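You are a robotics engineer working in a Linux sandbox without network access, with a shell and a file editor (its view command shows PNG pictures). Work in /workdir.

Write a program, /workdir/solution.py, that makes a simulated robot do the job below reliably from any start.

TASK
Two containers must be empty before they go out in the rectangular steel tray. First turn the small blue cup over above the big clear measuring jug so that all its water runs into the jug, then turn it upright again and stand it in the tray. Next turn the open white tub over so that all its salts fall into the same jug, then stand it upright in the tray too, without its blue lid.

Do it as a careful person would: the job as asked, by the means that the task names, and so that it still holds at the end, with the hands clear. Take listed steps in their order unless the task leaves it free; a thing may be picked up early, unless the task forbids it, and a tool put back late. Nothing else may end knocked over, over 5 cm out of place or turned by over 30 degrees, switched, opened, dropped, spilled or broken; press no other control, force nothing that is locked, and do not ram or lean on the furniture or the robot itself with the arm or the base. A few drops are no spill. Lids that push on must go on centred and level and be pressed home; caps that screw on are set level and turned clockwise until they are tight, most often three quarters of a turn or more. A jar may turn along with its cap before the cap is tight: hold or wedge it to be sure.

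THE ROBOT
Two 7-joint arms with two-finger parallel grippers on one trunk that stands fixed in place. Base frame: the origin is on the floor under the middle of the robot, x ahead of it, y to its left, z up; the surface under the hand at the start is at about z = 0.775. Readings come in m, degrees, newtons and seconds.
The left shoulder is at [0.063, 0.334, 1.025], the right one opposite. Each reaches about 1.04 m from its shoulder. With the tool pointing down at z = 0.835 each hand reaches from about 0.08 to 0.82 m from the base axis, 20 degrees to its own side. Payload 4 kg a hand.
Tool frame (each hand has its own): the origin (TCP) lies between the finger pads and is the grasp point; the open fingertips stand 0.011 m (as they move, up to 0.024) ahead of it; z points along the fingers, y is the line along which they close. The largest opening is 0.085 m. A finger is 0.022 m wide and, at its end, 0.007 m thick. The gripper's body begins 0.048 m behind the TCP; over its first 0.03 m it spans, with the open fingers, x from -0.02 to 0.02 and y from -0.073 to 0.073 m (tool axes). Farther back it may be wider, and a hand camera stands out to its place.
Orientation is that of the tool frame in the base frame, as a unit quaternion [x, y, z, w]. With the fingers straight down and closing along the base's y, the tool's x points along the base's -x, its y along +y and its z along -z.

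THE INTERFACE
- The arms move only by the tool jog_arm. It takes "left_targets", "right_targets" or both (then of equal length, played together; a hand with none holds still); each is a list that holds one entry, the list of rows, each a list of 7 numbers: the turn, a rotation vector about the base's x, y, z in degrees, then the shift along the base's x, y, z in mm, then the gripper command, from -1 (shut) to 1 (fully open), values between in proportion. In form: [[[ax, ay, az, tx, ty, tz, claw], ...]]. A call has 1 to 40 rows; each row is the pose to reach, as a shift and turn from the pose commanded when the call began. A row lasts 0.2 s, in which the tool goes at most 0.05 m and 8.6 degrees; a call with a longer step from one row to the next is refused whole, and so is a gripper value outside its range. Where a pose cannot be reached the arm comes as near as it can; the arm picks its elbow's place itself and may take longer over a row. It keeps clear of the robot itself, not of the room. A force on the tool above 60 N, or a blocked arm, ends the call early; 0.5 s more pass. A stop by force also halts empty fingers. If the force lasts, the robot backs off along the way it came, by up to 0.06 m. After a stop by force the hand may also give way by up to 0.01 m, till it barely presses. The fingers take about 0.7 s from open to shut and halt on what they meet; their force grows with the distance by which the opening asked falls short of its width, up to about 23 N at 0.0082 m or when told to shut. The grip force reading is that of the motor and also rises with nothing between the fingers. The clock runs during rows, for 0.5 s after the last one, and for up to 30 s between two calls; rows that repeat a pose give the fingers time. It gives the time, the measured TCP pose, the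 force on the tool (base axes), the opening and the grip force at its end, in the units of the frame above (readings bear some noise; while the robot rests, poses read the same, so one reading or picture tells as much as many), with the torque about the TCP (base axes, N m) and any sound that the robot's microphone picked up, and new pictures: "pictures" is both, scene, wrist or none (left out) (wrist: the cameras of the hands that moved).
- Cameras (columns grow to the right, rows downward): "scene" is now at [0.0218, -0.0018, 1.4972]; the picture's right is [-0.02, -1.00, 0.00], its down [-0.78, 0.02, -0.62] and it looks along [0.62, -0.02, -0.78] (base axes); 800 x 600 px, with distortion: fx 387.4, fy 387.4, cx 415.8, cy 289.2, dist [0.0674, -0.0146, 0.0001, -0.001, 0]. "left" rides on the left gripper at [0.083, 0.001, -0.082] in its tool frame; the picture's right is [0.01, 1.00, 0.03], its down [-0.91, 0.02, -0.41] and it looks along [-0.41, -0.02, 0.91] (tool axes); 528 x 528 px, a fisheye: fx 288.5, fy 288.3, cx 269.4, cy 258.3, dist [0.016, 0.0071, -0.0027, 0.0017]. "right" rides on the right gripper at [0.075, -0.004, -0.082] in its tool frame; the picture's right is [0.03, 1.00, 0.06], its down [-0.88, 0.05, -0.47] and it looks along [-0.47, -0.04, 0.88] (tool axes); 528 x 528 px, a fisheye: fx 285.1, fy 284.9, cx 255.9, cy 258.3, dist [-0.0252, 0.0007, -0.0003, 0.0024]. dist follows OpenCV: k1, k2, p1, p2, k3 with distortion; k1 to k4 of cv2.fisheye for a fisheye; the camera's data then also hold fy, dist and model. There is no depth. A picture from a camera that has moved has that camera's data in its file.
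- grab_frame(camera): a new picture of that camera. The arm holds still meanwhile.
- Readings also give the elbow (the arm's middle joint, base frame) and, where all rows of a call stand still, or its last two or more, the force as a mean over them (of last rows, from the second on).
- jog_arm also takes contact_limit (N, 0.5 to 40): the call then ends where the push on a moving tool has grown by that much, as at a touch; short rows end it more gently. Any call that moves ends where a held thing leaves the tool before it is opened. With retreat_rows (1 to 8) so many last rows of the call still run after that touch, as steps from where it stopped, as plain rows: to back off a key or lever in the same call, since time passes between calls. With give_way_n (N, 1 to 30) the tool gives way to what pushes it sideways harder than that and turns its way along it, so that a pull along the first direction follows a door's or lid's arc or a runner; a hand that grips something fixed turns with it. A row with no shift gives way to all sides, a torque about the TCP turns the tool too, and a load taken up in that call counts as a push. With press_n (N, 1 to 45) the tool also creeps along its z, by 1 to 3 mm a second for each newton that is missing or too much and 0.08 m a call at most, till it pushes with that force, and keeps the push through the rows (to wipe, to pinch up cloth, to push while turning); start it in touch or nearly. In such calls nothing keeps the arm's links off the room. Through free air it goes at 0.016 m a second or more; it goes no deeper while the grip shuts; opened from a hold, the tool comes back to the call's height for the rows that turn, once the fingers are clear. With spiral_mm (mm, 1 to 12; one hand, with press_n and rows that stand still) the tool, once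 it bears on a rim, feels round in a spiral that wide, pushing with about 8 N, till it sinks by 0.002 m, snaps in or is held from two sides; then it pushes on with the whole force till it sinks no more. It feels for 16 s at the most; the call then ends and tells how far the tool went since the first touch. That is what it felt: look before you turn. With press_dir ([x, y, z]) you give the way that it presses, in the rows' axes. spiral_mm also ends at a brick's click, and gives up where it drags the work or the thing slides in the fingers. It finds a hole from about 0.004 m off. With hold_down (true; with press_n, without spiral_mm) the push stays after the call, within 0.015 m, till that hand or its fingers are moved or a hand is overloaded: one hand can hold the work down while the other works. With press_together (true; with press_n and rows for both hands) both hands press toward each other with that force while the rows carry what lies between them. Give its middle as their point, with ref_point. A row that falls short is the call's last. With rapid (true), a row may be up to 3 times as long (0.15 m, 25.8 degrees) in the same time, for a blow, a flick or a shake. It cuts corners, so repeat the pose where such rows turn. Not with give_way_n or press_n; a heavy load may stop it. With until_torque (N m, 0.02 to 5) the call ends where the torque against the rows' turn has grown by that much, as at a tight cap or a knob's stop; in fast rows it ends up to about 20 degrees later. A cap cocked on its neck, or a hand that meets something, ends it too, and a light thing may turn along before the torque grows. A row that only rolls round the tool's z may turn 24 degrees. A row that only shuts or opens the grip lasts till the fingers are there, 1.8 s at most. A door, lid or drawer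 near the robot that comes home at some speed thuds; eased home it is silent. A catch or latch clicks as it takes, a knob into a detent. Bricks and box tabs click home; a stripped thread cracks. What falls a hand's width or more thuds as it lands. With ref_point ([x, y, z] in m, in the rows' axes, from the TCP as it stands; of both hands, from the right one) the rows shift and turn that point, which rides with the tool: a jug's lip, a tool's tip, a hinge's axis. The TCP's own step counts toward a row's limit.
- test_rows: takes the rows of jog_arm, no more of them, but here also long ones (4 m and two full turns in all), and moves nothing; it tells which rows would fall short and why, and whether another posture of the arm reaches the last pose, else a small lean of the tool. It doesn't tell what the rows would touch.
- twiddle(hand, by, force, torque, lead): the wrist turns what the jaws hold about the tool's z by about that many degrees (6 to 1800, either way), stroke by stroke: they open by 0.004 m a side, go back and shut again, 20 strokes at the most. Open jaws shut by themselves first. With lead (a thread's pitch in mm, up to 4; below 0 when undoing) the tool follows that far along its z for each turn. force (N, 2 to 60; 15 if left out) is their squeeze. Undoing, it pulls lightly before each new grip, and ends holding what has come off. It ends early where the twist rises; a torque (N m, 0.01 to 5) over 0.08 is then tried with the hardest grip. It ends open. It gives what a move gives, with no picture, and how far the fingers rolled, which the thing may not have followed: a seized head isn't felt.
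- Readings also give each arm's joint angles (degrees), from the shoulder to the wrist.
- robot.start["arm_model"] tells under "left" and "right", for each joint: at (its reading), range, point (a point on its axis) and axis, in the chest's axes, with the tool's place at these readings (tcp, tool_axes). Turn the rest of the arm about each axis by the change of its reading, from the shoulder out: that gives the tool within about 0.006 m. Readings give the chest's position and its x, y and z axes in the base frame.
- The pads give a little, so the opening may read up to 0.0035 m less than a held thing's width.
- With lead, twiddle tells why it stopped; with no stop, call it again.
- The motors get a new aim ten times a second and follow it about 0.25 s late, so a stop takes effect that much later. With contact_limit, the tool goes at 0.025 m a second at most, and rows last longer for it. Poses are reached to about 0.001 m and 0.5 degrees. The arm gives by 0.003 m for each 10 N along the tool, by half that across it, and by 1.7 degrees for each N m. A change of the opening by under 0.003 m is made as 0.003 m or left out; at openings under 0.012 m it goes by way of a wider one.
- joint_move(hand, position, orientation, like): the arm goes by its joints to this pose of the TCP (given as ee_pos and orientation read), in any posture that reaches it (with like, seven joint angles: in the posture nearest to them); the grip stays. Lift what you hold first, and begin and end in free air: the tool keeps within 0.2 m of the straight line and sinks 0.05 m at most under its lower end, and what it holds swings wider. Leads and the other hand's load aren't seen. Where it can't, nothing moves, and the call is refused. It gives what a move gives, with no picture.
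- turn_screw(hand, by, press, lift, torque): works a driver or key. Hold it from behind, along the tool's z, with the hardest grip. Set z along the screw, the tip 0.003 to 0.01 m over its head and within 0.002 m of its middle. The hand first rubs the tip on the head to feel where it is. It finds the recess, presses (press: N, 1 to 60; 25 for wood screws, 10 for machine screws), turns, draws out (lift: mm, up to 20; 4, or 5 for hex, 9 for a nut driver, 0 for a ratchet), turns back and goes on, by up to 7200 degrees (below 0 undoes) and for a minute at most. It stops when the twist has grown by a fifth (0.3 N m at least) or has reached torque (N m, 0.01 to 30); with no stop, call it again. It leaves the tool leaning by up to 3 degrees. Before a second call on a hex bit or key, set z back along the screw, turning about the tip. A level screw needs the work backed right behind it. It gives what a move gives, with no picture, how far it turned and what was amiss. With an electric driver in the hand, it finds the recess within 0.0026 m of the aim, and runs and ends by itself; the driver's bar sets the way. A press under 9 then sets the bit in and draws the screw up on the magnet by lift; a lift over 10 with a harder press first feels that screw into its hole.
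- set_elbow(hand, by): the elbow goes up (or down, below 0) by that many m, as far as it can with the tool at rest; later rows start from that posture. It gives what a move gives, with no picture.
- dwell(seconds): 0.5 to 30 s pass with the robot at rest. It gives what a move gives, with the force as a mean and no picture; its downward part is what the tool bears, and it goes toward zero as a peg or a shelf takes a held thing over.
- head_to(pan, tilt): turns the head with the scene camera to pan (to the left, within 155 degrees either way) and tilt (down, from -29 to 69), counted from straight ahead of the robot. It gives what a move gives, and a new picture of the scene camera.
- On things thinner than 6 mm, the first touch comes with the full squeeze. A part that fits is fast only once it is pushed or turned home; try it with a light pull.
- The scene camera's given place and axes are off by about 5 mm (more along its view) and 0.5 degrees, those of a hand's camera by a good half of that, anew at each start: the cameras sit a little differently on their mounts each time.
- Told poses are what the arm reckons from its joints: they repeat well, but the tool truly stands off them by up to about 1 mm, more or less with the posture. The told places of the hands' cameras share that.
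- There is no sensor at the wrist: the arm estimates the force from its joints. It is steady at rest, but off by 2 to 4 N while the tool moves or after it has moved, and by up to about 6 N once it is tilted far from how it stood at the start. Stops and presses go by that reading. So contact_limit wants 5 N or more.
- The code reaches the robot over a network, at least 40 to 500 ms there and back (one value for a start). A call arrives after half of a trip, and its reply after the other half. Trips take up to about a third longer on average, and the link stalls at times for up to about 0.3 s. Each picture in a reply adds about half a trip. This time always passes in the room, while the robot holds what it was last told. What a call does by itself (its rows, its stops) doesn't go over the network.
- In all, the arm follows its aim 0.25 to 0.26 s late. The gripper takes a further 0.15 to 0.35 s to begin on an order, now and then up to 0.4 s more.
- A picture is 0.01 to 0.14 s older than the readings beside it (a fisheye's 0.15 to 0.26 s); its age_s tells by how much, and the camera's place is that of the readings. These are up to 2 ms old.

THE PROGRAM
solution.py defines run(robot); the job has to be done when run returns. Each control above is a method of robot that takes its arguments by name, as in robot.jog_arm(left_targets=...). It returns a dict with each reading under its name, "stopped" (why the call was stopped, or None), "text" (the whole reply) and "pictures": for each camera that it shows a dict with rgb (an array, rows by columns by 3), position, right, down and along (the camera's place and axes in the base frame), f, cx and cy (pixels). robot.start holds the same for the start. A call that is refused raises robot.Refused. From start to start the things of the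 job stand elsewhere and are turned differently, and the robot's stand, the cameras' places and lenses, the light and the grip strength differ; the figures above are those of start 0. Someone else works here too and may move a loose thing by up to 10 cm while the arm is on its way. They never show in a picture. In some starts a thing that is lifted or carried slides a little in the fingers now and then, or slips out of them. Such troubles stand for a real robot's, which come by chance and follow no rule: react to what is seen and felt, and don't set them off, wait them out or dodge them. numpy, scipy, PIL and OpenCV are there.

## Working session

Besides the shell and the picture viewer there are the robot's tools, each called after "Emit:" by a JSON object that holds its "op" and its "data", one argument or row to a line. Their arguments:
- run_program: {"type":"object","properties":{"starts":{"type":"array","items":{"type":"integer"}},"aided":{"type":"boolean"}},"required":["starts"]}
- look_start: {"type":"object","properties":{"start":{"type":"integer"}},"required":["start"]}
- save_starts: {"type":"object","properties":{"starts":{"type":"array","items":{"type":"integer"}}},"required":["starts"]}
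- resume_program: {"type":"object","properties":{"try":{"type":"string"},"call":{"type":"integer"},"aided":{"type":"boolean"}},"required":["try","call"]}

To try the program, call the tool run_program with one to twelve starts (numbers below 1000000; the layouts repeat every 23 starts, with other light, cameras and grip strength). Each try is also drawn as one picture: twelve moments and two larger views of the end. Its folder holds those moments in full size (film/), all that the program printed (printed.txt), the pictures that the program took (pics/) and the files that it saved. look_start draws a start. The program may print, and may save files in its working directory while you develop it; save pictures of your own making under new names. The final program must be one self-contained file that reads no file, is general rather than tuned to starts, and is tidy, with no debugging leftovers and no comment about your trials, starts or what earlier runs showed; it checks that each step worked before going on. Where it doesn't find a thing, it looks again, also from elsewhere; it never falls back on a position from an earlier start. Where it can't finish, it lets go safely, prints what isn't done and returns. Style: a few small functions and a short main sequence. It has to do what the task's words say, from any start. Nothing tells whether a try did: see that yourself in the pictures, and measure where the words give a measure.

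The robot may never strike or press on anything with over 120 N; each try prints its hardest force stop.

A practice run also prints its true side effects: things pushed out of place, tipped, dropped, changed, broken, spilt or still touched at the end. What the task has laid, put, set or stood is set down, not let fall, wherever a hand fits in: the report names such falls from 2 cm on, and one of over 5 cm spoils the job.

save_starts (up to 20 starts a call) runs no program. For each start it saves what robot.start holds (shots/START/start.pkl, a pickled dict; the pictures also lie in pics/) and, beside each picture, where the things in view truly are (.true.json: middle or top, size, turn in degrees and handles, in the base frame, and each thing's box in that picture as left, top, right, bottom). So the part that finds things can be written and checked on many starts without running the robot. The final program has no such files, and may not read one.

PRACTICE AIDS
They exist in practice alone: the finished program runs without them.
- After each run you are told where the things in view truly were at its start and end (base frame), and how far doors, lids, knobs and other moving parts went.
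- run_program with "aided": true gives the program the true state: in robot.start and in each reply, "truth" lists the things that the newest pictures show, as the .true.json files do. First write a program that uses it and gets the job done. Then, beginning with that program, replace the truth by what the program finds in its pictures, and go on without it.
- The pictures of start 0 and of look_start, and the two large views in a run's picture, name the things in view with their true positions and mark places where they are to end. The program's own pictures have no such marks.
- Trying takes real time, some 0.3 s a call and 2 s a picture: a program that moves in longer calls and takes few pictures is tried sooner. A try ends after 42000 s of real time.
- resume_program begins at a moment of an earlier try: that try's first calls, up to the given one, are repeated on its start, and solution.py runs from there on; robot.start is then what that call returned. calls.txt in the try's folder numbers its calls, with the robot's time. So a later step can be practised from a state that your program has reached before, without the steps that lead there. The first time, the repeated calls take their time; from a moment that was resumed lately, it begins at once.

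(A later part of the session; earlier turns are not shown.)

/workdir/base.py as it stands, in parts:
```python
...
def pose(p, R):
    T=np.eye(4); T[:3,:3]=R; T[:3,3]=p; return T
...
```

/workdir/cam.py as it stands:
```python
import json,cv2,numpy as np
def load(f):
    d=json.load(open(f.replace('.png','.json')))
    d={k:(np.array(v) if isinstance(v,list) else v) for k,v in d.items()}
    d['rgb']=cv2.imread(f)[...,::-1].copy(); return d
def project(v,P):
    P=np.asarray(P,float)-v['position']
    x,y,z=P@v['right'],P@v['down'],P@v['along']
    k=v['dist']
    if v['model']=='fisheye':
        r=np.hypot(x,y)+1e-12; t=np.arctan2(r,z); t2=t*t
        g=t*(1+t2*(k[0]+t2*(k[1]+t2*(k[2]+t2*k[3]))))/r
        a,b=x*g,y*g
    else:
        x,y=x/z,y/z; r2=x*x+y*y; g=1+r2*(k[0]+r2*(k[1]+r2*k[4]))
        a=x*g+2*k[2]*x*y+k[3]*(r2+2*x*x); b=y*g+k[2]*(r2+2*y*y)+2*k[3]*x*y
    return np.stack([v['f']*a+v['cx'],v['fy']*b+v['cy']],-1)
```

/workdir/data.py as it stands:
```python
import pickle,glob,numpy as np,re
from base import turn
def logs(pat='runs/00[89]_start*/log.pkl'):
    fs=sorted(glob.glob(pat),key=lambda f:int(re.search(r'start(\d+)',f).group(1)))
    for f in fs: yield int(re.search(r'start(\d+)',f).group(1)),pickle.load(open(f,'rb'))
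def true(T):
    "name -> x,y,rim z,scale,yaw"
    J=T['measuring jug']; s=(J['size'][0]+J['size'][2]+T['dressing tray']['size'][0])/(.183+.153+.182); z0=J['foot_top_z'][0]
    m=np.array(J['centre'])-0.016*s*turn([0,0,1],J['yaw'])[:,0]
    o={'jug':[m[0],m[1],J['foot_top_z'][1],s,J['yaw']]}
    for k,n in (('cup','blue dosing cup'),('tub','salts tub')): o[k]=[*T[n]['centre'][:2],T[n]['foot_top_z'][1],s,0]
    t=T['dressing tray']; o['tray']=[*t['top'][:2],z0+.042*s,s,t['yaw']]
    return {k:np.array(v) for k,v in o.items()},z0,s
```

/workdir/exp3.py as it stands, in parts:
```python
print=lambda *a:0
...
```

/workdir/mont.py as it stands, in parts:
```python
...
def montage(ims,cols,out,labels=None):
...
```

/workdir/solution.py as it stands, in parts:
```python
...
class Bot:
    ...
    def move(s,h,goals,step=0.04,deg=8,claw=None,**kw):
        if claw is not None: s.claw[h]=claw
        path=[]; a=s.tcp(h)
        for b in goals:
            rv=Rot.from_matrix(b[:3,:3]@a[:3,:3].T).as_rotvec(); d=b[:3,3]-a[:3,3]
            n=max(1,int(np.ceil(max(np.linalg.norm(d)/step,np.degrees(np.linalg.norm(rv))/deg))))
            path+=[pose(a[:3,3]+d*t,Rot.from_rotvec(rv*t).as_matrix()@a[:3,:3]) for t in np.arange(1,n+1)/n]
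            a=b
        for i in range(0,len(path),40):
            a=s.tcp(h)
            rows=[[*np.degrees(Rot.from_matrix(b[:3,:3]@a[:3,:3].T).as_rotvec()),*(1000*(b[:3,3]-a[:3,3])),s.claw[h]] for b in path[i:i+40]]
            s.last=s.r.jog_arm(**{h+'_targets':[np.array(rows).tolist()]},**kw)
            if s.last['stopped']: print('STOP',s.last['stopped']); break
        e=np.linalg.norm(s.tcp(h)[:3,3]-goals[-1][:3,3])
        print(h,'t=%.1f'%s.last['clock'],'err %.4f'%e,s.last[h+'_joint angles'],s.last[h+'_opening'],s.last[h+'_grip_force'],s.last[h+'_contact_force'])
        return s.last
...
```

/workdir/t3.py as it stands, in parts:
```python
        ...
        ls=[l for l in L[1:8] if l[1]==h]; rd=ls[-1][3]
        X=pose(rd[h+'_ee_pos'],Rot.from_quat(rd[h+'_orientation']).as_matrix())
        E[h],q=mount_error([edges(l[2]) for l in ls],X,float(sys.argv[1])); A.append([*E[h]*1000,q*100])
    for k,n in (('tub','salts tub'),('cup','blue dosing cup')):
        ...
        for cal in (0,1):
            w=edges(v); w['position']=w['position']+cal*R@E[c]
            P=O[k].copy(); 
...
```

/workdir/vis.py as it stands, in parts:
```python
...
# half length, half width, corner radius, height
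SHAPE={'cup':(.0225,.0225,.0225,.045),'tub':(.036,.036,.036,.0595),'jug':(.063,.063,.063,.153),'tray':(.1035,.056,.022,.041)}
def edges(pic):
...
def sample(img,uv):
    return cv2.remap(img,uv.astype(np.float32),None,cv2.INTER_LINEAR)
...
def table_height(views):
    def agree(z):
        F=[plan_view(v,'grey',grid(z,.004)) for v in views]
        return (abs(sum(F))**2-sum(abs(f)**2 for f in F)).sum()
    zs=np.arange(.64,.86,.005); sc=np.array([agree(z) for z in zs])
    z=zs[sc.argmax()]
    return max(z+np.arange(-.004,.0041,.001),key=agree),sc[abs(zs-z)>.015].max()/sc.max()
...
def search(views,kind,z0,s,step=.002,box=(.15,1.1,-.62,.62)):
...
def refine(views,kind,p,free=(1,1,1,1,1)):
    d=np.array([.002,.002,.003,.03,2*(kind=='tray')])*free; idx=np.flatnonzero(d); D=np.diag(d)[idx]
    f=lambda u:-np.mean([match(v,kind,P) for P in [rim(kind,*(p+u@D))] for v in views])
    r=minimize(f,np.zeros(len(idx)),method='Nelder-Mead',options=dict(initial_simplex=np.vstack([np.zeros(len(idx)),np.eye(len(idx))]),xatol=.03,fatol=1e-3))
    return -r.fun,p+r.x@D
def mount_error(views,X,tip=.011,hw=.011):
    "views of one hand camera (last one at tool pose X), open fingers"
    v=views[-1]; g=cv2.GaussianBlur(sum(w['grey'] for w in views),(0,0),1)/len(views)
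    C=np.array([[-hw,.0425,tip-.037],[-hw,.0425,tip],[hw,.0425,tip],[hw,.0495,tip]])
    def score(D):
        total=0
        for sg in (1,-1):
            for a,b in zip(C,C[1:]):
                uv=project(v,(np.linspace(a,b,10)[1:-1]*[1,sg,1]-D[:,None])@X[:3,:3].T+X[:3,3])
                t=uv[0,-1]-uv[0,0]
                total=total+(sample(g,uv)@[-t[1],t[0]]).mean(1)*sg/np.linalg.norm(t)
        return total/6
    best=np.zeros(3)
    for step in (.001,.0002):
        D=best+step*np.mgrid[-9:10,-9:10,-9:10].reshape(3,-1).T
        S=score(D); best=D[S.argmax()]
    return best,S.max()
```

```bash
cd /workdir; sed -i 's/@\[-t\[1\],t\[0\]\]/@[t[1],-t[0]]/; s/tip=.011,hw=.011)/tip=.011,hw=.011,gap=.0425)/; s/C=np.array(\[\[-hw,.0425,tip-.037\],\[-hw,.0425,tip\],\[hw,.0425,tip\],\[hw,.0495,tip\]\])/C=np.array([[-hw,gap,tip-.03],[-hw,gap,tip],[hw,gap,tip],[hw,gap+.006,tip]])/' vis.py; sed -i 's/float(sys.argv\[1\])/*map(float,sys.argv[1:])/' t3.py; for a in "0.0105 0.011 0.0425" "0.0105 0.009 0.0425"; do echo $a; python3 t3.py $a; done
cat > t2.py <<'E'
from data import *; from vis import *; from base import *; from mont import *
ims=[]
for s,L in logs():
    if s not in (0,10): continue
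    for tag,c,v,rd,T in L[1:]:
        if tag not in ('salts tub low',): continue
        X=pose(rd[c+'_ee_pos'],Rot.from_quat(rd[c+'_orientation']).as_matrix())
        e,q=mount_error([edges(v)],X,.011); print(e,q); v['position']=v['position']+X[:3,:3]@e
        im=v['rgb'][300:470,110:440,::-1].astype(float); im=np.clip(255*(im/np.percentile(im,98))**.6,0,255).astype(np.uint8)
        im=cv2.resize(im,None,fx=4,fy=4,interpolation=cv2.INTER_CUBIC)
        def dr(P,col,step=1):
            for u in (project(v,P)-[110,300]+.5)*4: cv2.circle(im,tuple(u.astype(int)),1,col,-1)
        for sg in (1,-1):
            Q=np.array([[-.011,.0425*sg,-.026],[-.011,.0425*sg,.011],[.011,.0425*sg,.011],[.011,.0495*sg,.011]])
            Q=np.vstack([np.linspace(a,b,12) for a,b in zip(Q,Q[1:])])
            dr(Q@X[:3,:3].T+X[:3,3],(0,0,255))
        ims.append(im)
montage(ims,1,'v/a.png')
E
python3 t2.py
```

```text
0.0105 0.011 0.0425
[ 4.1  0.6 -2.7 38.8] [3.4 3.1 4.7 5.7] [ -3.   -6.4 -10.   29.3] [10.8  7.2  8.4 51.8]
mean [-1.1  0.  -1.2  0.9  1.  -0.4 59. ] 
std [2.5 1.8 2.3 1.  1.7 2.4 7.2] 
min [-6.9 -2.9 -6.2 -1.5 -1.4 -3.8 47.3] 
max [ 3.8  3.8  2.4  3.3  4.3  4.4 77.7]
mean [-0.6  0.3  1.6  1.2  1.4  2.6 78.5] 
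std [ 2.5  1.7  1.7  1.7  2.2  2.9 20.1] 
min [-5.8 -3.5 -0.6 -4.2 -1.9 -1.4 38.1] 
max [ 5.3  4.   6.   3.8  5.1  8.7 91.7]
0.0105 0.009 0.0425
[ 1.1 -0.  -0.2 45.1] [2.5 2.1 4.  9.4] [-6.2 -3.8 -8.2 31.8] [ 6.4  5.8  7.6 63.5]
mean [-1.1  0.  -1.2  0.1 -0.6 -2.  58.8] 
std [2.5 1.8 2.3 0.9 1.5 2.6 7.3] 
min [-6.9 -2.9 -6.2 -1.8 -5.  -9.8 47. ] 
max [ 3.8  3.8  2.4  1.3  1.8  2.2 77.7]
mean [-0.6  0.3  1.6  0.5 -0.5  1.5 89.1] 
std [2.5 1.7 1.7 0.9 1.2 1.9 1.9] 
min [-5.8 -3.5 -0.6 -1.1 -3.7 -4.6 84.8] 
max [ 5.3  4.   6.   2.1  1.9  5.3 91.7]
[-0.0002 -0.002  -0.0014] 0.533404711192628
[0.0006 0.0014 0.0052] 0.5850474738268094
```

View /workdir/v/a.png

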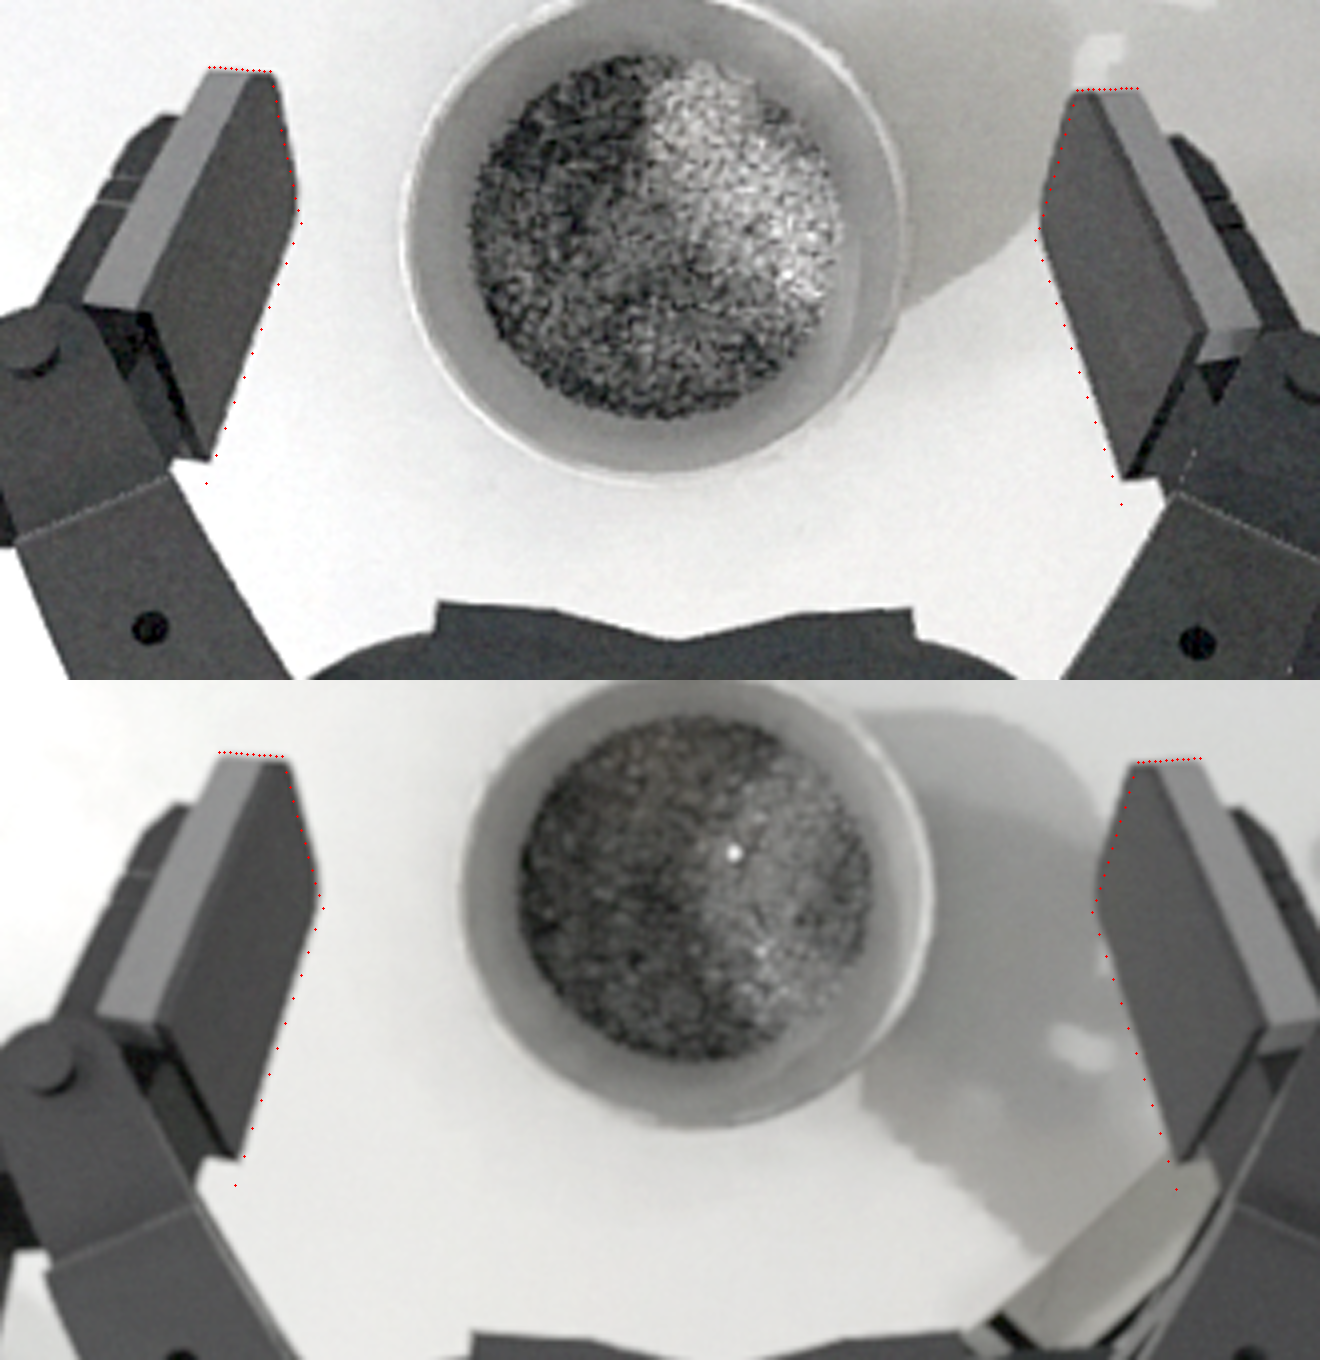

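```bash
cd /workdir; cat > t4.py <<'E'
from data import *; from vis import *; from base import *; import sys
np.set_printoptions(suppress=True,linewidth=200,precision=2)
def sil(pics):
    G=[cv2.GaussianBlur(p['rgb'].mean(2).astype(np.float32),(0,0),1.2) for p in pics]
    img=np.max([g/np.percentile(g,90) for g in G],0)
    return np.dstack([cv2.Sobel(img,-1,1,0),cv2.Sobel(img,-1,0,1)])
S=[]
for s,L in logs():
    for h in ('left','right'):
        ls=[l for l in L[1:8] if l[1]==h]; rd=ls[-1][3]
        X=pose(rd[h+'_ee_pos'],Rot.from_quat(rd[h+'_orientation']).as_matrix())
        S.append((ls[-1][2],X,sil([l[2] for l in ls])))
def segs(q):
    g1,g2,g3,x1,x2,x3,tip,px,pz=q/1000
    C=np.array([[x1,g1,tip-.032],[x2,g2,tip],[x3,g3,tip],[x3,g3+.007,tip]])
    return np.array([*zip(C,C[1:]),([px,.011,pz],[px,.019,pz])])
def score(v,X,g,SG,D):
    total=0
    for sg in (1,-1):
        for a,b in SG:
            uv=project(v,(np.linspace(a,b,10)[1:-1]*[1,sg,1]-D[:,None])@X[:3,:3].T+X[:3,3])
            t=uv[0,-1]-uv[0,0]
            total=total+(sample(g,uv)@[t[1],-t[0]]).mean(1)*sg/np.linalg.norm(t)
    return total/8
def fit(v,X,g,SG):
    best=np.zeros(3)
    for step,n in ((.001,9),(.0002,5)):
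        D=best+step*np.mgrid[-n:n+1,-n:n+1,-n:n+1].reshape(3,-1).T
        s=score(v,X,g,SG,D); best=D[s.argmax()]
    return best,s.max()
q=np.array([43,42.7,42.5,-10,-10,11,11,10,-49.])
E=None
for it in range(5):
    F=[fit(*a,segs(q)[:3 if it==0 else 4]) for a in S]; E=np.array([f[0] for f in F]); sc=np.array([f[1] for f in F])
    print(q,E.mean(0)*1000,E.std(0)*1000,sc.mean(),sc.min(),flush=True)
    E-=E.mean(0)*0
    f=lambda q:-np.mean([score(*a,segs(q),e[None])[0] for a,e in zip(S,E)])
    if it==0:
        q[8]=min(np.arange(-58,-40,.5),key=lambda z:f(np.r_[q[:8],z]))
    q=minimize(f,q,method='Nelder-Mead',options=dict(initial_simplex=np.vstack([q,q+.4*np.eye(9)]),maxfev=400)).x
    m=E.mean(0)*1000; q[[3,4,5,7]]-=m[0]; q[[6,8]]-=m[2]
print(segs(q)*1000)
pickle.dump(E,open('E.pkl','wb'))
E
python3 t4.py; sed -i 's/E\[h\],q=mount_error.*; A.append/E[h],q=pickle.load(open("E.pkl","rb"))[len(A)],0; A.append/' t3.py; python3 t3.py
```

```text
[ 43.   42.7  42.5 -10.  -10.   11.   11.   10.  -49. ] [ 2.89  0.28 -0.27] [2.05 1.81 3.48] 0.8747894794794032 0.46250503242051244
[ 41.97  43.16  42.92 -10.63 -12.77   6.84  12.71   1.23 -43.68] [-0.27  0.2   0.37] [2.01 1.8  3.51] 1.1522246779494723 0.6622952263202977
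[ 41.78  43.18  42.89  -9.85 -12.49   7.08  12.34  -1.52 -42.57] [ 0.01  0.2  -0.02] [2.04 1.81 3.64] 1.1689080400280887 0.6664474703565463
[ 41.78  43.2   42.92  -9.87 -12.49   7.06  12.42  -1.55 -42.56] [ 0.04  0.2  -0.03] [2.05 1.81 3.64] 1.1694379467100753 0.6656544758234105
[ 41.78  43.24  42.98  -9.91 -12.54   6.99  12.5   -1.57 -42.55] [ 0.02  0.2  -0.04] [2.04 1.81 3.66] 1.1699556253241592 0.6665049356740353
[[[-10.13  41.88 -19.47]
  [-12.74  43.31  12.53]]

 [[-12.74  43.31  12.53]
  [  6.96  42.96  12.53]]

 [[  6.96  42.96  12.53]
  [  6.96  49.96  12.53]]

 [[ -1.88  11.   -42.39]
  [ -1.88  19.   -42.39]]]
[ 0.   0.2 -0.   0. ] [2.  1.8 3.7 0. ] [-5.  -3.2 -8.6  0. ] [4.8 4.4 9.  0. ]
mean [-1.1  0.  -1.2 -0.7  0.  -1.7 58.8] 
std [2.5 1.8 2.3 0.7 0.7 1.2 5.6] 
min [-6.9 -2.9 -6.2 -2.2 -1.8 -4.3 49.1] 
max [ 3.8  3.8  2.4  0.5  1.4 -0.1 70.9]
mean [-0.6  0.3  1.6 -0.2 -0.   1.4 89.1] 
std [2.5 1.7 1.7 0.8 1.1 0.8 1.9] 
min [-5.8 -3.5 -0.6 -1.8 -1.8 -0.1 84.8] 
max [ 5.3  4.   6.   1.2  2.2  3.1 91.8]
```

```bash
cd /workdir; cat > t1.py <<'E'
from data import *; from vis import *; from base import *; import time
np.set_printoptions(suppress=True,linewidth=200,precision=1)
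EE=iter(pickle.load(open('E.pkl','rb')))
for s,L in logs():
    E={'left':next(EE),'right':next(EE)}; V=[]
    for _,c,v,rd,_ in L[2:8]:
        v['position']=v['position']+Rot.from_quat(rd[c+'_orientation']).apply(E[c]); V.append(edges(v))
    O,z0,sc=true(L[1][4])
    z,q=table_height(V); line=f'{s} dz {1000*(z-z0):.0f}'
    q,J=refine(V,'jug',search(V,'jug',z,z/.775)[0][1]); s1=J[3]; line+=' j:%.0f,%.0f'%((J[2]-.153*s1-z0)*1000,100*(s1-sc))
    for k in SHAPE:
        R=sorted([refine(V,k,p,(1,1,0,0,1)) for _,p in search(V,k,z,s1)],key=lambda a:-a[0])
        e=refine(V,k,R[0][1])[1]-O[k]
        line+=f' | {k} {R[0][0]:.2f} {R[1][0]:.2f} '+' '.join('%.0f'%x for x in e[:4]*[1e3,1e3,1e3,100])
    print(line,flush=True)
E
sed -i "s/'cup':(.0225,.0225,.0225,.045),'tub':(.036,.036,.036,.0595)/'cup':(.0228,.0228,.0228,.045),'tub':(.035,.035,.035,.0595)/" vis.py; python3 t1.py
```

```text
0 dz 1 j:3,-1 | cup 0.57 0.22 1 0 -3 0 | tub 0.31 0.18 2 0 -1 -3 | jug 0.28 0.13 1 1 2 -1 | tray 0.31 0.16 1 2 1 -4
1 dz 3 j:0,-0 | cup 0.38 0.23 2 1 -2 1 | tub 0.20 0.19 -1 2 1 -3 | jug 0.27 0.11 0 0 -0 -1 | tray 0.30 0.19 4 -1 2 -3
2 dz -2 j:-0,-1 | cup 0.62 0.29 0 1 -3 -1 | tub 0.44 0.20 1 2 -3 -5 | jug 0.29 0.09 2 1 -1 -1 | tray 0.37 0.23 3 3 -3 -4
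3 dz -3 j:2,-1 | cup 0.61 0.24 -0 1 -6 1 | tub 0.20 0.18 281 616 -8 -2 | jug 0.17 0.11 -1 1 -4 2 | tray 0.32 0.23 -1 -0 -2 -0
4 dz 3 j:3,-1 | cup 0.41 0.25 1 1 -1 -0 | tub 0.36 0.22 0 1 1 -4 | jug 0.17 0.10 -0 -1 1 -1 | tray 0.37 0.24 -2 -5 2 -0
5 dz 3 j:0,-0 | cup 0.41 0.28 -0 -1 -2 1 | tub 0.26 0.21 -1 -0 1 2 | jug 0.17 0.10 -0 0 -0 -0 | tray 0.24 0.24 460 -734 2 -2
6 dz 5 j:6,-1 | cup 0.60 0.33 -0 2 3 -2 | tub 0.43 0.22 1 4 2 -4 | jug 0.40 0.10 -1 1 3 -1 | tray 0.53 0.33 -1 -3 5 -2
7 dz 1 j:0,0 | cup 0.40 0.28 -1 2 -2 1 | tub 0.31 0.14 1 2 -0 -3 | jug 0.31 0.10 -0 1 -1 0 | tray 0.23 0.20 2 8 -1 -2
8 dz 6 j:4,-2 | cup 0.48 0.22 -1 4 -2 -1 | tub 0.33 0.22 -0 4 0 -5 | jug 0.17 0.10 -1 4 -0 -2 | tray 0.41 0.23 0 -1 7 -0
9 dz 5 j:0,-0 | cup 0.49 0.24 1 2 2 -1 | tub 0.34 0.24 -1 1 1 3 | jug 0.18 0.12 0 -0 0 -0 | tray 0.44 0.29 1 -5 4 -1
10 dz 3 j:3,-1 | cup 0.53 0.26 2 2 -2 -0 | tub 0.60 0.21 1 3 1 -3 | jug 0.41 0.10 1 2 2 -1 | tray 0.49 0.30 -2 -1 1 -2
11 dz -1 j:-1,-1 | cup 0.57 0.28 -1 -3 -3 -1 | tub 0.54 0.16 2 -2 -2 -4 | jug 0.28 0.11 0 -3 -2 -1 | tray 0.46 0.27 2 -1 -6 -3
12 dz 2 j:2,-1 | cup 0.67 0.29 2 0 -1 1 | tub 0.28 0.20 0 -0 -3 2 | jug 0.32 0.09 2 0 0 -1 | tray 0.37 0.27 5 1 0 -0
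13 dz -4 j:1,-2 | cup 0.42 0.32 -1 1 -5 -1 | tub 0.32 0.20 -1 1 -4 -4 | jug 0.18 0.12 -1 3 -2 -2 | tray 0.39 0.29 3 -0 -2 -2
14 dz 1 j:7,-2 | cup 0.52 0.28 -0 -0 2 -2 | tub 0.38 0.22 -0 1 1 -5 | jug 0.18 0.11 0 -2 1 -1 | tray 0.53 0.32 -1 -2 -3 0
15 dz 1 j:0,-1 | cup 0.40 0.26 -3 3 -3 -0 | tub 0.44 0.18 -3 3 -1 -4 | jug 0.28 0.08 -1 2 -1 -1 | tray 0.48 0.48 -3 -1 0 -2
16 dz -1 j:-5,1 | cup 0.58 0.31 0 -1 -3 -1 | tub 0.31 0.22 2 2 0 -8 | jug 0.28 0.11 1 -0 -3 2 | tray 0.47 0.29 1 1 1 -3
17 dz 4 j:4,-1 | cup 0.41 0.27 4 2 -2 -0 | tub 0.41 0.24 1 2 0 1 | jug 0.33 0.10 2 1 1 -1 | tray 0.40 0.25 -2 2 -0 1
18 dz 0 j:-4,1 | cup 0.45 0.29 -2 1 -1 -1 | tub 0.29 0.18 -0 2 -1 -4 | jug 0.23 0.09 -1 -0 -3 1 | tray 0.34 0.25 -2 -3 -1 0
19 dz 5 j:1,0 | cup 0.29 0.24 -0 1 -2 -1 | tub 0.28 0.18 1 1 2 -4 | jug 0.22 0.11 1 1 1 0 | tray 0.34 0.21 -2 -2 1 -0
20 dz -2 j:-4,1 | cup 0.68 0.28 -0 0 -4 -0 | tub 0.39 0.24 -3 -1 -2 1 | jug 0.27 0.10 -0 0 -4 1 | tray 0.45 0.26 -2 -0 -4 0
21 dz 5 j:4,-1 | cup 0.48 0.28 -0 2 2 -0 | tub 0.48 0.25 -0 1 4 -4 | jug 0.24 0.11 -0 -0 3 -1 | tray 0.38 0.24 -1 -6 7 -2
22 dz -4 j:-3,1 | cup 0.47 0.28 2 2 -2 -1 | tub 0.31 0.21 4 3 -2 -1 | jug 0.32 0.11 2 3 -3 0 | tray 0.46 0.34 -1 -1 -2 -1
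57 dz 3 j:11,-4 | cup 0.53 0.29 1 2 0 -2 | tub 0.54 0.20 2 2 2 -5 | jug 0.20 0.12 3 4 3 -6 | tray 0.45 0.31 4 3 -2 -5
```

```bash
cd /workdir; cat > main.py <<'E'
"""Empty the blue cup, then the salts tub, into the jug and stand both in the steel tray.

A thing is known by its rim, as the array (x, y, z, scale, yaw), and is found by matching
the rim's outline to the edges in several pictures. Poses are 4 x 4 matrices in the base
frame; lengths are in metres and angles in degrees.
"""
from itertools import product

import cv2
import numpy as np
from scipy.optimize import minimize
from scipy.spatial.transform import Rotation

# At scale 1: the rim's half length, half width and corner radius, and its height.
SHAPE = {
    "cup": (0.0228, 0.0228, 0.0228, 0.045),
    "tub": (0.035, 0.035, 0.035, 0.0595),
    "jug": (0.0625, 0.0625, 0.0625, 0.153),
    "tray": (0.1035, 0.056, 0.022, 0.041),
}
TABLE_HEIGHT = 0.775  # at scale 1; it gives the first guess of the workplace's scale
TRAY_FLOOR = 0.004
# How each container is held: outer radius, how far ahead of the TCP its axis crosses the
# fingers, how far under the rim that is, the squeeze, and its place along the tray.
HOLD = {
    "cup": dict(radius=0.0228, ahead=0.014, depth=0.018, squeeze=0.0075, slot=0.052),
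    "tub": dict(radius=0.037, ahead=0.003, depth=0.016, squeeze=0.014, slot=-0.035),
}
SIDE = {"left": 1, "right": -1}
UPPER_ARM, FOREARM, WRIST = 0.421, 0.314, 0.31
OPEN = 0.085
PITCH = 45  # of the fingers below level while a container is upright
OVER = 155  # how far a container is turned over
UP = np.array([0.0, 0.0, 1.0])


class Trouble(Exception):
    """A step did not work."""


# ---------------------------------------------------------------- geometry

def turn(axis, degrees):
    return Rotation.from_euler(axis, degrees, degrees=True).as_matrix()


def pose(position, rotation):
    return np.vstack([np.column_stack([rotation, position]), [0, 0, 0, 1]])


def aim(yaw, pitch=PITCH, roll=0):
    """Tool axes with the fingers heading for yaw, pitch below level, the camera on top."""
    return turn("ZYZ", [yaw, 90 + pitch, 180 + roll])


def carried(frame, points):
    return points @ frame[:3, :3].T + frame[:3, 3]


def at_height(frame, z):
    return pose([*frame[:2, 3], z], frame[:3, :3])


def change(a, b):
    """Turn (degrees) and shift from pose a to pose b."""
    spin = Rotation.from_matrix(b[:3, :3] @ a[:3, :3].T)
    return spin.as_rotvec(degrees=True), b[:3, 3] - a[:3, 3]


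def glide(poses, step=0.04, degrees=8.4):
    """The way through these poses in short steps, without the first pose."""
    way = []
    for a, b in zip(poses, poses[1:]):
        spin, shift = change(a, b)
        n = 1 + int(max(np.linalg.norm(shift) / step, np.linalg.norm(spin) / degrees))
        for t in np.arange(1, n + 1) / n:
            turned = Rotation.from_rotvec(t * spin, degrees=True).as_matrix()
            way.append(pose(a[:3, 3] + t * shift, turned @ a[:3, :3]))
    return way


def shoulder(hand):
    return np.array([0.063, 0.334 * SIDE[hand], 1.025])


def hand_balls(opening):
    """Balls (x, y, z, radius) that cover fingers, cameras and wrist, in the tool frame."""
    f = opening / 2
    half = np.array([
        (0, f + 0.002, 0.008, 0.012), (0, f + 0.005, -0.012, 0.012),
        (0, f + 0.017, -0.03, 0.016), (0, 0.055, -0.055, 0.019), (0, 0.055, -0.075, 0.019),
        (0, 0.02, -0.06, 0.021), (-0.036, 0.012, -0.1, 0.021), (0.083, 0, -0.1, 0.022),
        (0.055, 0.03, -0.157, 0.022), (0, 0, -0.115, 0.04), (0, 0, -0.16, 0.042),
        (0, 0, -0.21, 0.042), (0, 0, -0.26, 0.045), (0, 0, -WRIST, 0.05)])
    return np.vstack([half, half * [1, -1, 1, 1]])


def outline(kind, scale, yaw, n=120):
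    """Evenly spaced points of a rim about its middle, as complex numbers."""
    a, b, r, _ = np.multiply(SHAPE[kind], scale)
    t = (np.arange(401) + 0.5) * np.pi / 200
    p = r * np.exp(1j * t) + (a - r) * np.sign(np.cos(t)) + 1j * (b - r) * np.sign(np.sin(t))
    run = np.append(0, np.cumsum(abs(np.diff(p))))
    return np.interp(np.arange(n) * run[-1] / n, run, p) * np.exp(1j * np.radians(yaw))


def rim(kind, thing):
    p = outline(kind, *thing[3:])
    return thing[:3] + np.column_stack([p.real, p.imag, 0 * p.real])


# ------------------------------------------------------------------ vision

def project(view, points):
    offset = points - view["position"]
    x, y, z = (offset @ view[axis] for axis in ("right", "down", "along"))
    k = view["dist"]
    if view["model"] == "fisheye":
        r = np.hypot(x, y) + 1e-12
        angle = np.arctan2(r, z)
        gain = angle * np.polyval([*k[::-1], 1], angle ** 2) / r
        u, v = gain * x, gain * y
    else:
        x, y = x / np.maximum(z, 0.01), y / np.maximum(z, 0.01)
        r2 = np.minimum(x * x + y * y, 3)
        gain = np.polyval([k[4], k[1], k[0], 1], r2) + 2 * (k[2] * y + k[3] * x)
        u, v = gain * x + k[3] * r2, gain * y + k[2] * r2
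    return np.stack([view["f"] * u + view["cx"], view["fy"] * v + view["cy"]], -1)


def sample(image, pixels):
    return cv2.remap(image, pixels.astype(np.float32), None, cv2.INTER_LINEAR)


def slopes(image, blur):
    image = cv2.GaussianBlur(image.astype(np.float32), (0, 0), blur)
    return np.dstack([cv2.Sobel(image, -1, 1, 0), cv2.Sobel(image, -1, 0, 1)])


def unhidden(view, balls):
    """1 for the pixels that none of the balls covers, else 0."""
    clear = np.ones(view["rgb"].shape[:2], np.float32)
    for ball in balls:
        offset = ball[:3] - view["position"]
        distance = np.linalg.norm(offset)
        facing = offset @ view["along"] / distance
        if facing > 0.4 and distance > 0.04:
            size = view["f"] * ball[3] / distance / (1 if view["model"] == "fisheye" else facing)
            cv2.circle(clear, project(view, ball[:3]).astype(int).tolist(), int(size + 3), 0, -1)
    return clear


def with_edges(view, balls):
    """Add edge maps of brightness and of blueness: two slopes up to 1, and visibility."""
    log = np.log(view["rgb"] + 0.25 * np.median(view["rgb"]) + 1)
    clear = unhidden(view, balls)
    for name, slope in (("grey", slopes(log.mean(2), 0.8)),
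                        ("blue", slopes(log[..., 0] - log[..., 2], 1.2))):
        power = (slope ** 2).sum(2)
        local = np.sqrt(cv2.dilate(power, np.ones((5, 5))) + 3 * np.median(power) + 1e-9)
        view[name] = np.dstack([slope / local[..., None], clear])
    return view


def edges_at(view, kind, points):
    """Pixels, edges and weights (near and unhidden counts most) of a grid of points."""
    pixels = project(view, points)
    edge = sample(view["blue" if kind == "cup" else "grey"], pixels)
    return pixels, edge[..., :2], edge[..., 2] / ((points - view["position"]) ** 2).sum(-1)


def level_grid(middle, half, step):
    x, y = np.mgrid[-half:half:step, -half:half:step]
    return np.dstack([x, y, 0 * x]) + middle


def plan_view(views, kind, grid):
    """Edges on a level grid, as complex numbers whose angle is twice the edge's."""
    total, weights = 0, 1
    for view in views:
        pixels, edge, weight = edges_at(view, kind, grid)
        a, b = ((edge * d).sum(2) for d in np.gradient(pixels, axis=(0, 1)))
        total = total + weight * (edge ** 2).sum(2) * (a + 1j * b) ** 2 / (a * a + b * b + 1e-9)
        weights = weights + weight
    return total / weights


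def table_height(views):
    """The level on which the edges of all pictures agree best."""
    def agreement(z):
        return (abs(plan_view(views, None, level_grid([0.65, 0, z], 0.5, 0.005))) ** 3).sum()
    z = max(np.arange(0.62, 0.9, 0.008), key=agreement)
    return max(z + np.arange(-0.006, 0.007, 0.002), key=agreement)


def rim_match(views, kind, thing):
    """For each point of a rim, how well an edge runs along it, best if darker inside."""
    total, weights, points = 0, 1, rim(kind, thing)[None]
    for view in views:
        (pixels,), (edge,), (weight,) = edges_at(view, kind, points)
        tangent = (np.roll(pixels, 1, 0) - np.roll(pixels, -1, 0)) @ [1, 1j]
        edge = (edge @ [1, 1j]) * abs(tangent) / (tangent + 1e-9)
        total = total + weight * (np.where(edge.imag < 0, 1, 0.4) * edge.imag ** 2 - edge.real ** 2)
        weights = weights + weight
    return total / weights


def fit(views, kind, thing, deep=False):
    """Settle a rim on the edges nearby (deep: in height too); gives quality and rim."""
    steps = np.diag([0.002, 0.002, 0.003 * deep, 0, 2 * (kind == "tray")])
    steps = steps[steps.any(1)]
    simplex = np.vstack([np.zeros(len(steps)), np.eye(len(steps))])
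    best = minimize(lambda u: -rim_match(views, kind, thing + u @ steps).mean(), simplex[0],
                    method="Nelder-Mead",
                    options=dict(initial_simplex=simplex, xatol=0.05, fatol=0.002))
    thing = thing + best.x @ steps
    arcs = rim_match(views, kind, thing).reshape(12, -1).mean(1)
    return np.sqrt(arcs.clip(0)).mean() ** 2, thing


def search(views, kind, guess, half, yaws):
    """The best rim like the guess within that distance of it; gives quality and rim."""
    step = half / 256
    grid = level_grid(guess[:3], half, step)
    spectrum = np.fft.fft2(plan_view(views, kind, grid))
    yaws = guess[4] + (np.arange(-yaws, yaws, 3) if kind == "tray" else np.zeros(1))
    scores = []
    for yaw in yaws:
        p = outline(kind, guess[3], yaw, 400) / step
        across = -(np.roll(p, 1) - np.roll(p, -1)) ** 2
        kernel = np.zeros_like(spectrum)
        np.add.at(kernel, tuple(np.rint([p.real, p.imag]).astype(int)), across / abs(across))
        score = np.fft.ifft2(spectrum * np.fft.fft2(kernel).conj()).real
        scores.append(cv2.GaussianBlur(score.astype(np.float32), (0, 0), 0.002 / step))
    best, which, fits = np.max(scores, 0), np.argmax(scores, 0), []
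    for _ in range(5):
        peak = np.unravel_index(best.argmax(), best.shape)
        fits.append(fit(views, kind, np.array([*grid[peak], guess[3], yaws[which[peak]]])))
        best[np.linalg.norm(grid - grid[peak], axis=2) < 0.02] = -np.inf
    return max(fits, key=lambda found: found[0])


def mount_error(views, tool):
    """How far a hand camera sits from its told place (tool axes), by where it shows the
    edges of the open fingers and the palm. The last view was taken at that tool pose."""
    greys = [cv2.GaussianBlur(view["rgb"].mean(2), (0, 0), 1.1) for view in views]
    slope = slopes(np.max([grey / np.percentile(grey, 90) for grey in greys], 0), 0.5)
    pad = [(-10.1, 41.9, -19.5), (-12.7, 43.3, 12.5), (7, 43, 12.5), (7, 50, 12.5)]
    lines = [*zip(pad, pad[1:]), ((-1.9, 11, -42.4), (-1.9, 19, -42.4))]
    error = np.zeros(3)
    for step in (0.001, 0.0002):
        errors, score = error + step * np.mgrid[-11:12, -11:12, -11:12].reshape(3, -1).T, 0
        for side, (a, b) in product((1, -1), lines):
            line = np.linspace(a, b, 10)[1:-1] * [1, side, 1] / 1000
            pixels = project(views[-1], carried(tool, line - errors[:, None]))
            u, v = pixels[0, -1] - pixels[0, 0]
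            score = score + side * (sample(slope, pixels) @ [v, -u]).mean(1) / np.hypot(u, v)
        error = errors[score.argmax()]
    return error


# --------------------------------------------------------------- the robot

class Cell:
    """The robot, its last readings and what it knows of the table."""

    def __init__(self, robot):
        self.robot, self.now = robot, robot.start
        self.asked = {hand: OPEN for hand in SIDE}
        self.mount = {hand: np.zeros(3) for hand in SIDE}
        self.things = {}

    def tool(self, hand):
        axes = Rotation.from_quat(self.now[hand + "_orientation"]).as_matrix()
        return pose(self.now[hand + "_ee_pos"], axes)

    def rows(self, hand, way):
        changes = [change(self.tool(hand), goal) for goal in way]
        claw = float(np.clip(2 * self.asked[hand] / OPEN - 1, -1, 1))
        return {hand + "_targets": [[np.r_[spin, 1000 * shift, claw].tolist()
                                     for spin, shift in changes]]}

    def move(self, hand, goals, step=0.04):
        way = glide([self.tool(hand), *goals], step)
        for first in range(0, len(way), 40):
            self.now = self.robot.jog_arm(**self.rows(hand, way[first:first + 40]))

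    def park(self, hand):
        facing = Rotation.from_matrix(aim(-40 * SIDE[hand], 55)).as_quat().tolist()
        self.now = self.robot.joint_move(hand=hand, position=[0.42, 0.33 * SIDE[hand], 1.2],
                                         orientation=facing, like=[0, 0, 0, 90, 0, 45, 0])
E
cat > exp4.py <<'E'
import pickle
def run(robot):
    c=Cell(robot)
    T={t['name']:t for t in robot.start['truth'][::-1]}
    robot.head_to(pan=0,tilt=55)
    c.park('left'); c.park('right')
    log=['']
    def pic(cam,tag):
        r=robot.grab_frame(camera=cam)
        for t in r['truth'][::-1]:
            if t['name']!='dressing tray' or 'top' in t: T[t['name']]=t
        log.append((tag,cam,r['pictures'][cam],{k:v for k,v in c.now.items() if k not in('pictures','truth','text')},dict(T)))
    for cam in ('scene','left','right'): pic(cam,'park')
    for h,sg in (('right',-1),('left',1)):
        home=c.tool(h)
        for x,y,yw,p in ((.33,.34,25,85),(.34,.14,45,85),(.58,.13,25,70),(.62,.32,10,70)):
            G=pose([x,sg*y,1.1],aim(-sg*yw,p)); c.move(h,[G,G]); pic(h,'near')
            e=np.linalg.norm(change(G,c.tool(h))[1])
            if e>.005: print(h,x,y,e)
        c.move(h,[home])
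    pickle.dump(log,open('log.pkl','wb'))
    robot.head_to(pan=0,tilt=-20)
    for h,sg in (('right',-1),('left',1)): c.move(h,[pose([.6,sg*.25,1.55],aim(0,-35))])
E
cat main.py exp4.py > solution.py; python3 -c "
import main,base,numpy as np
print(np.allclose(main.aim(20,40,30),base.aim(20,40,30)))"
```

```text
True
```

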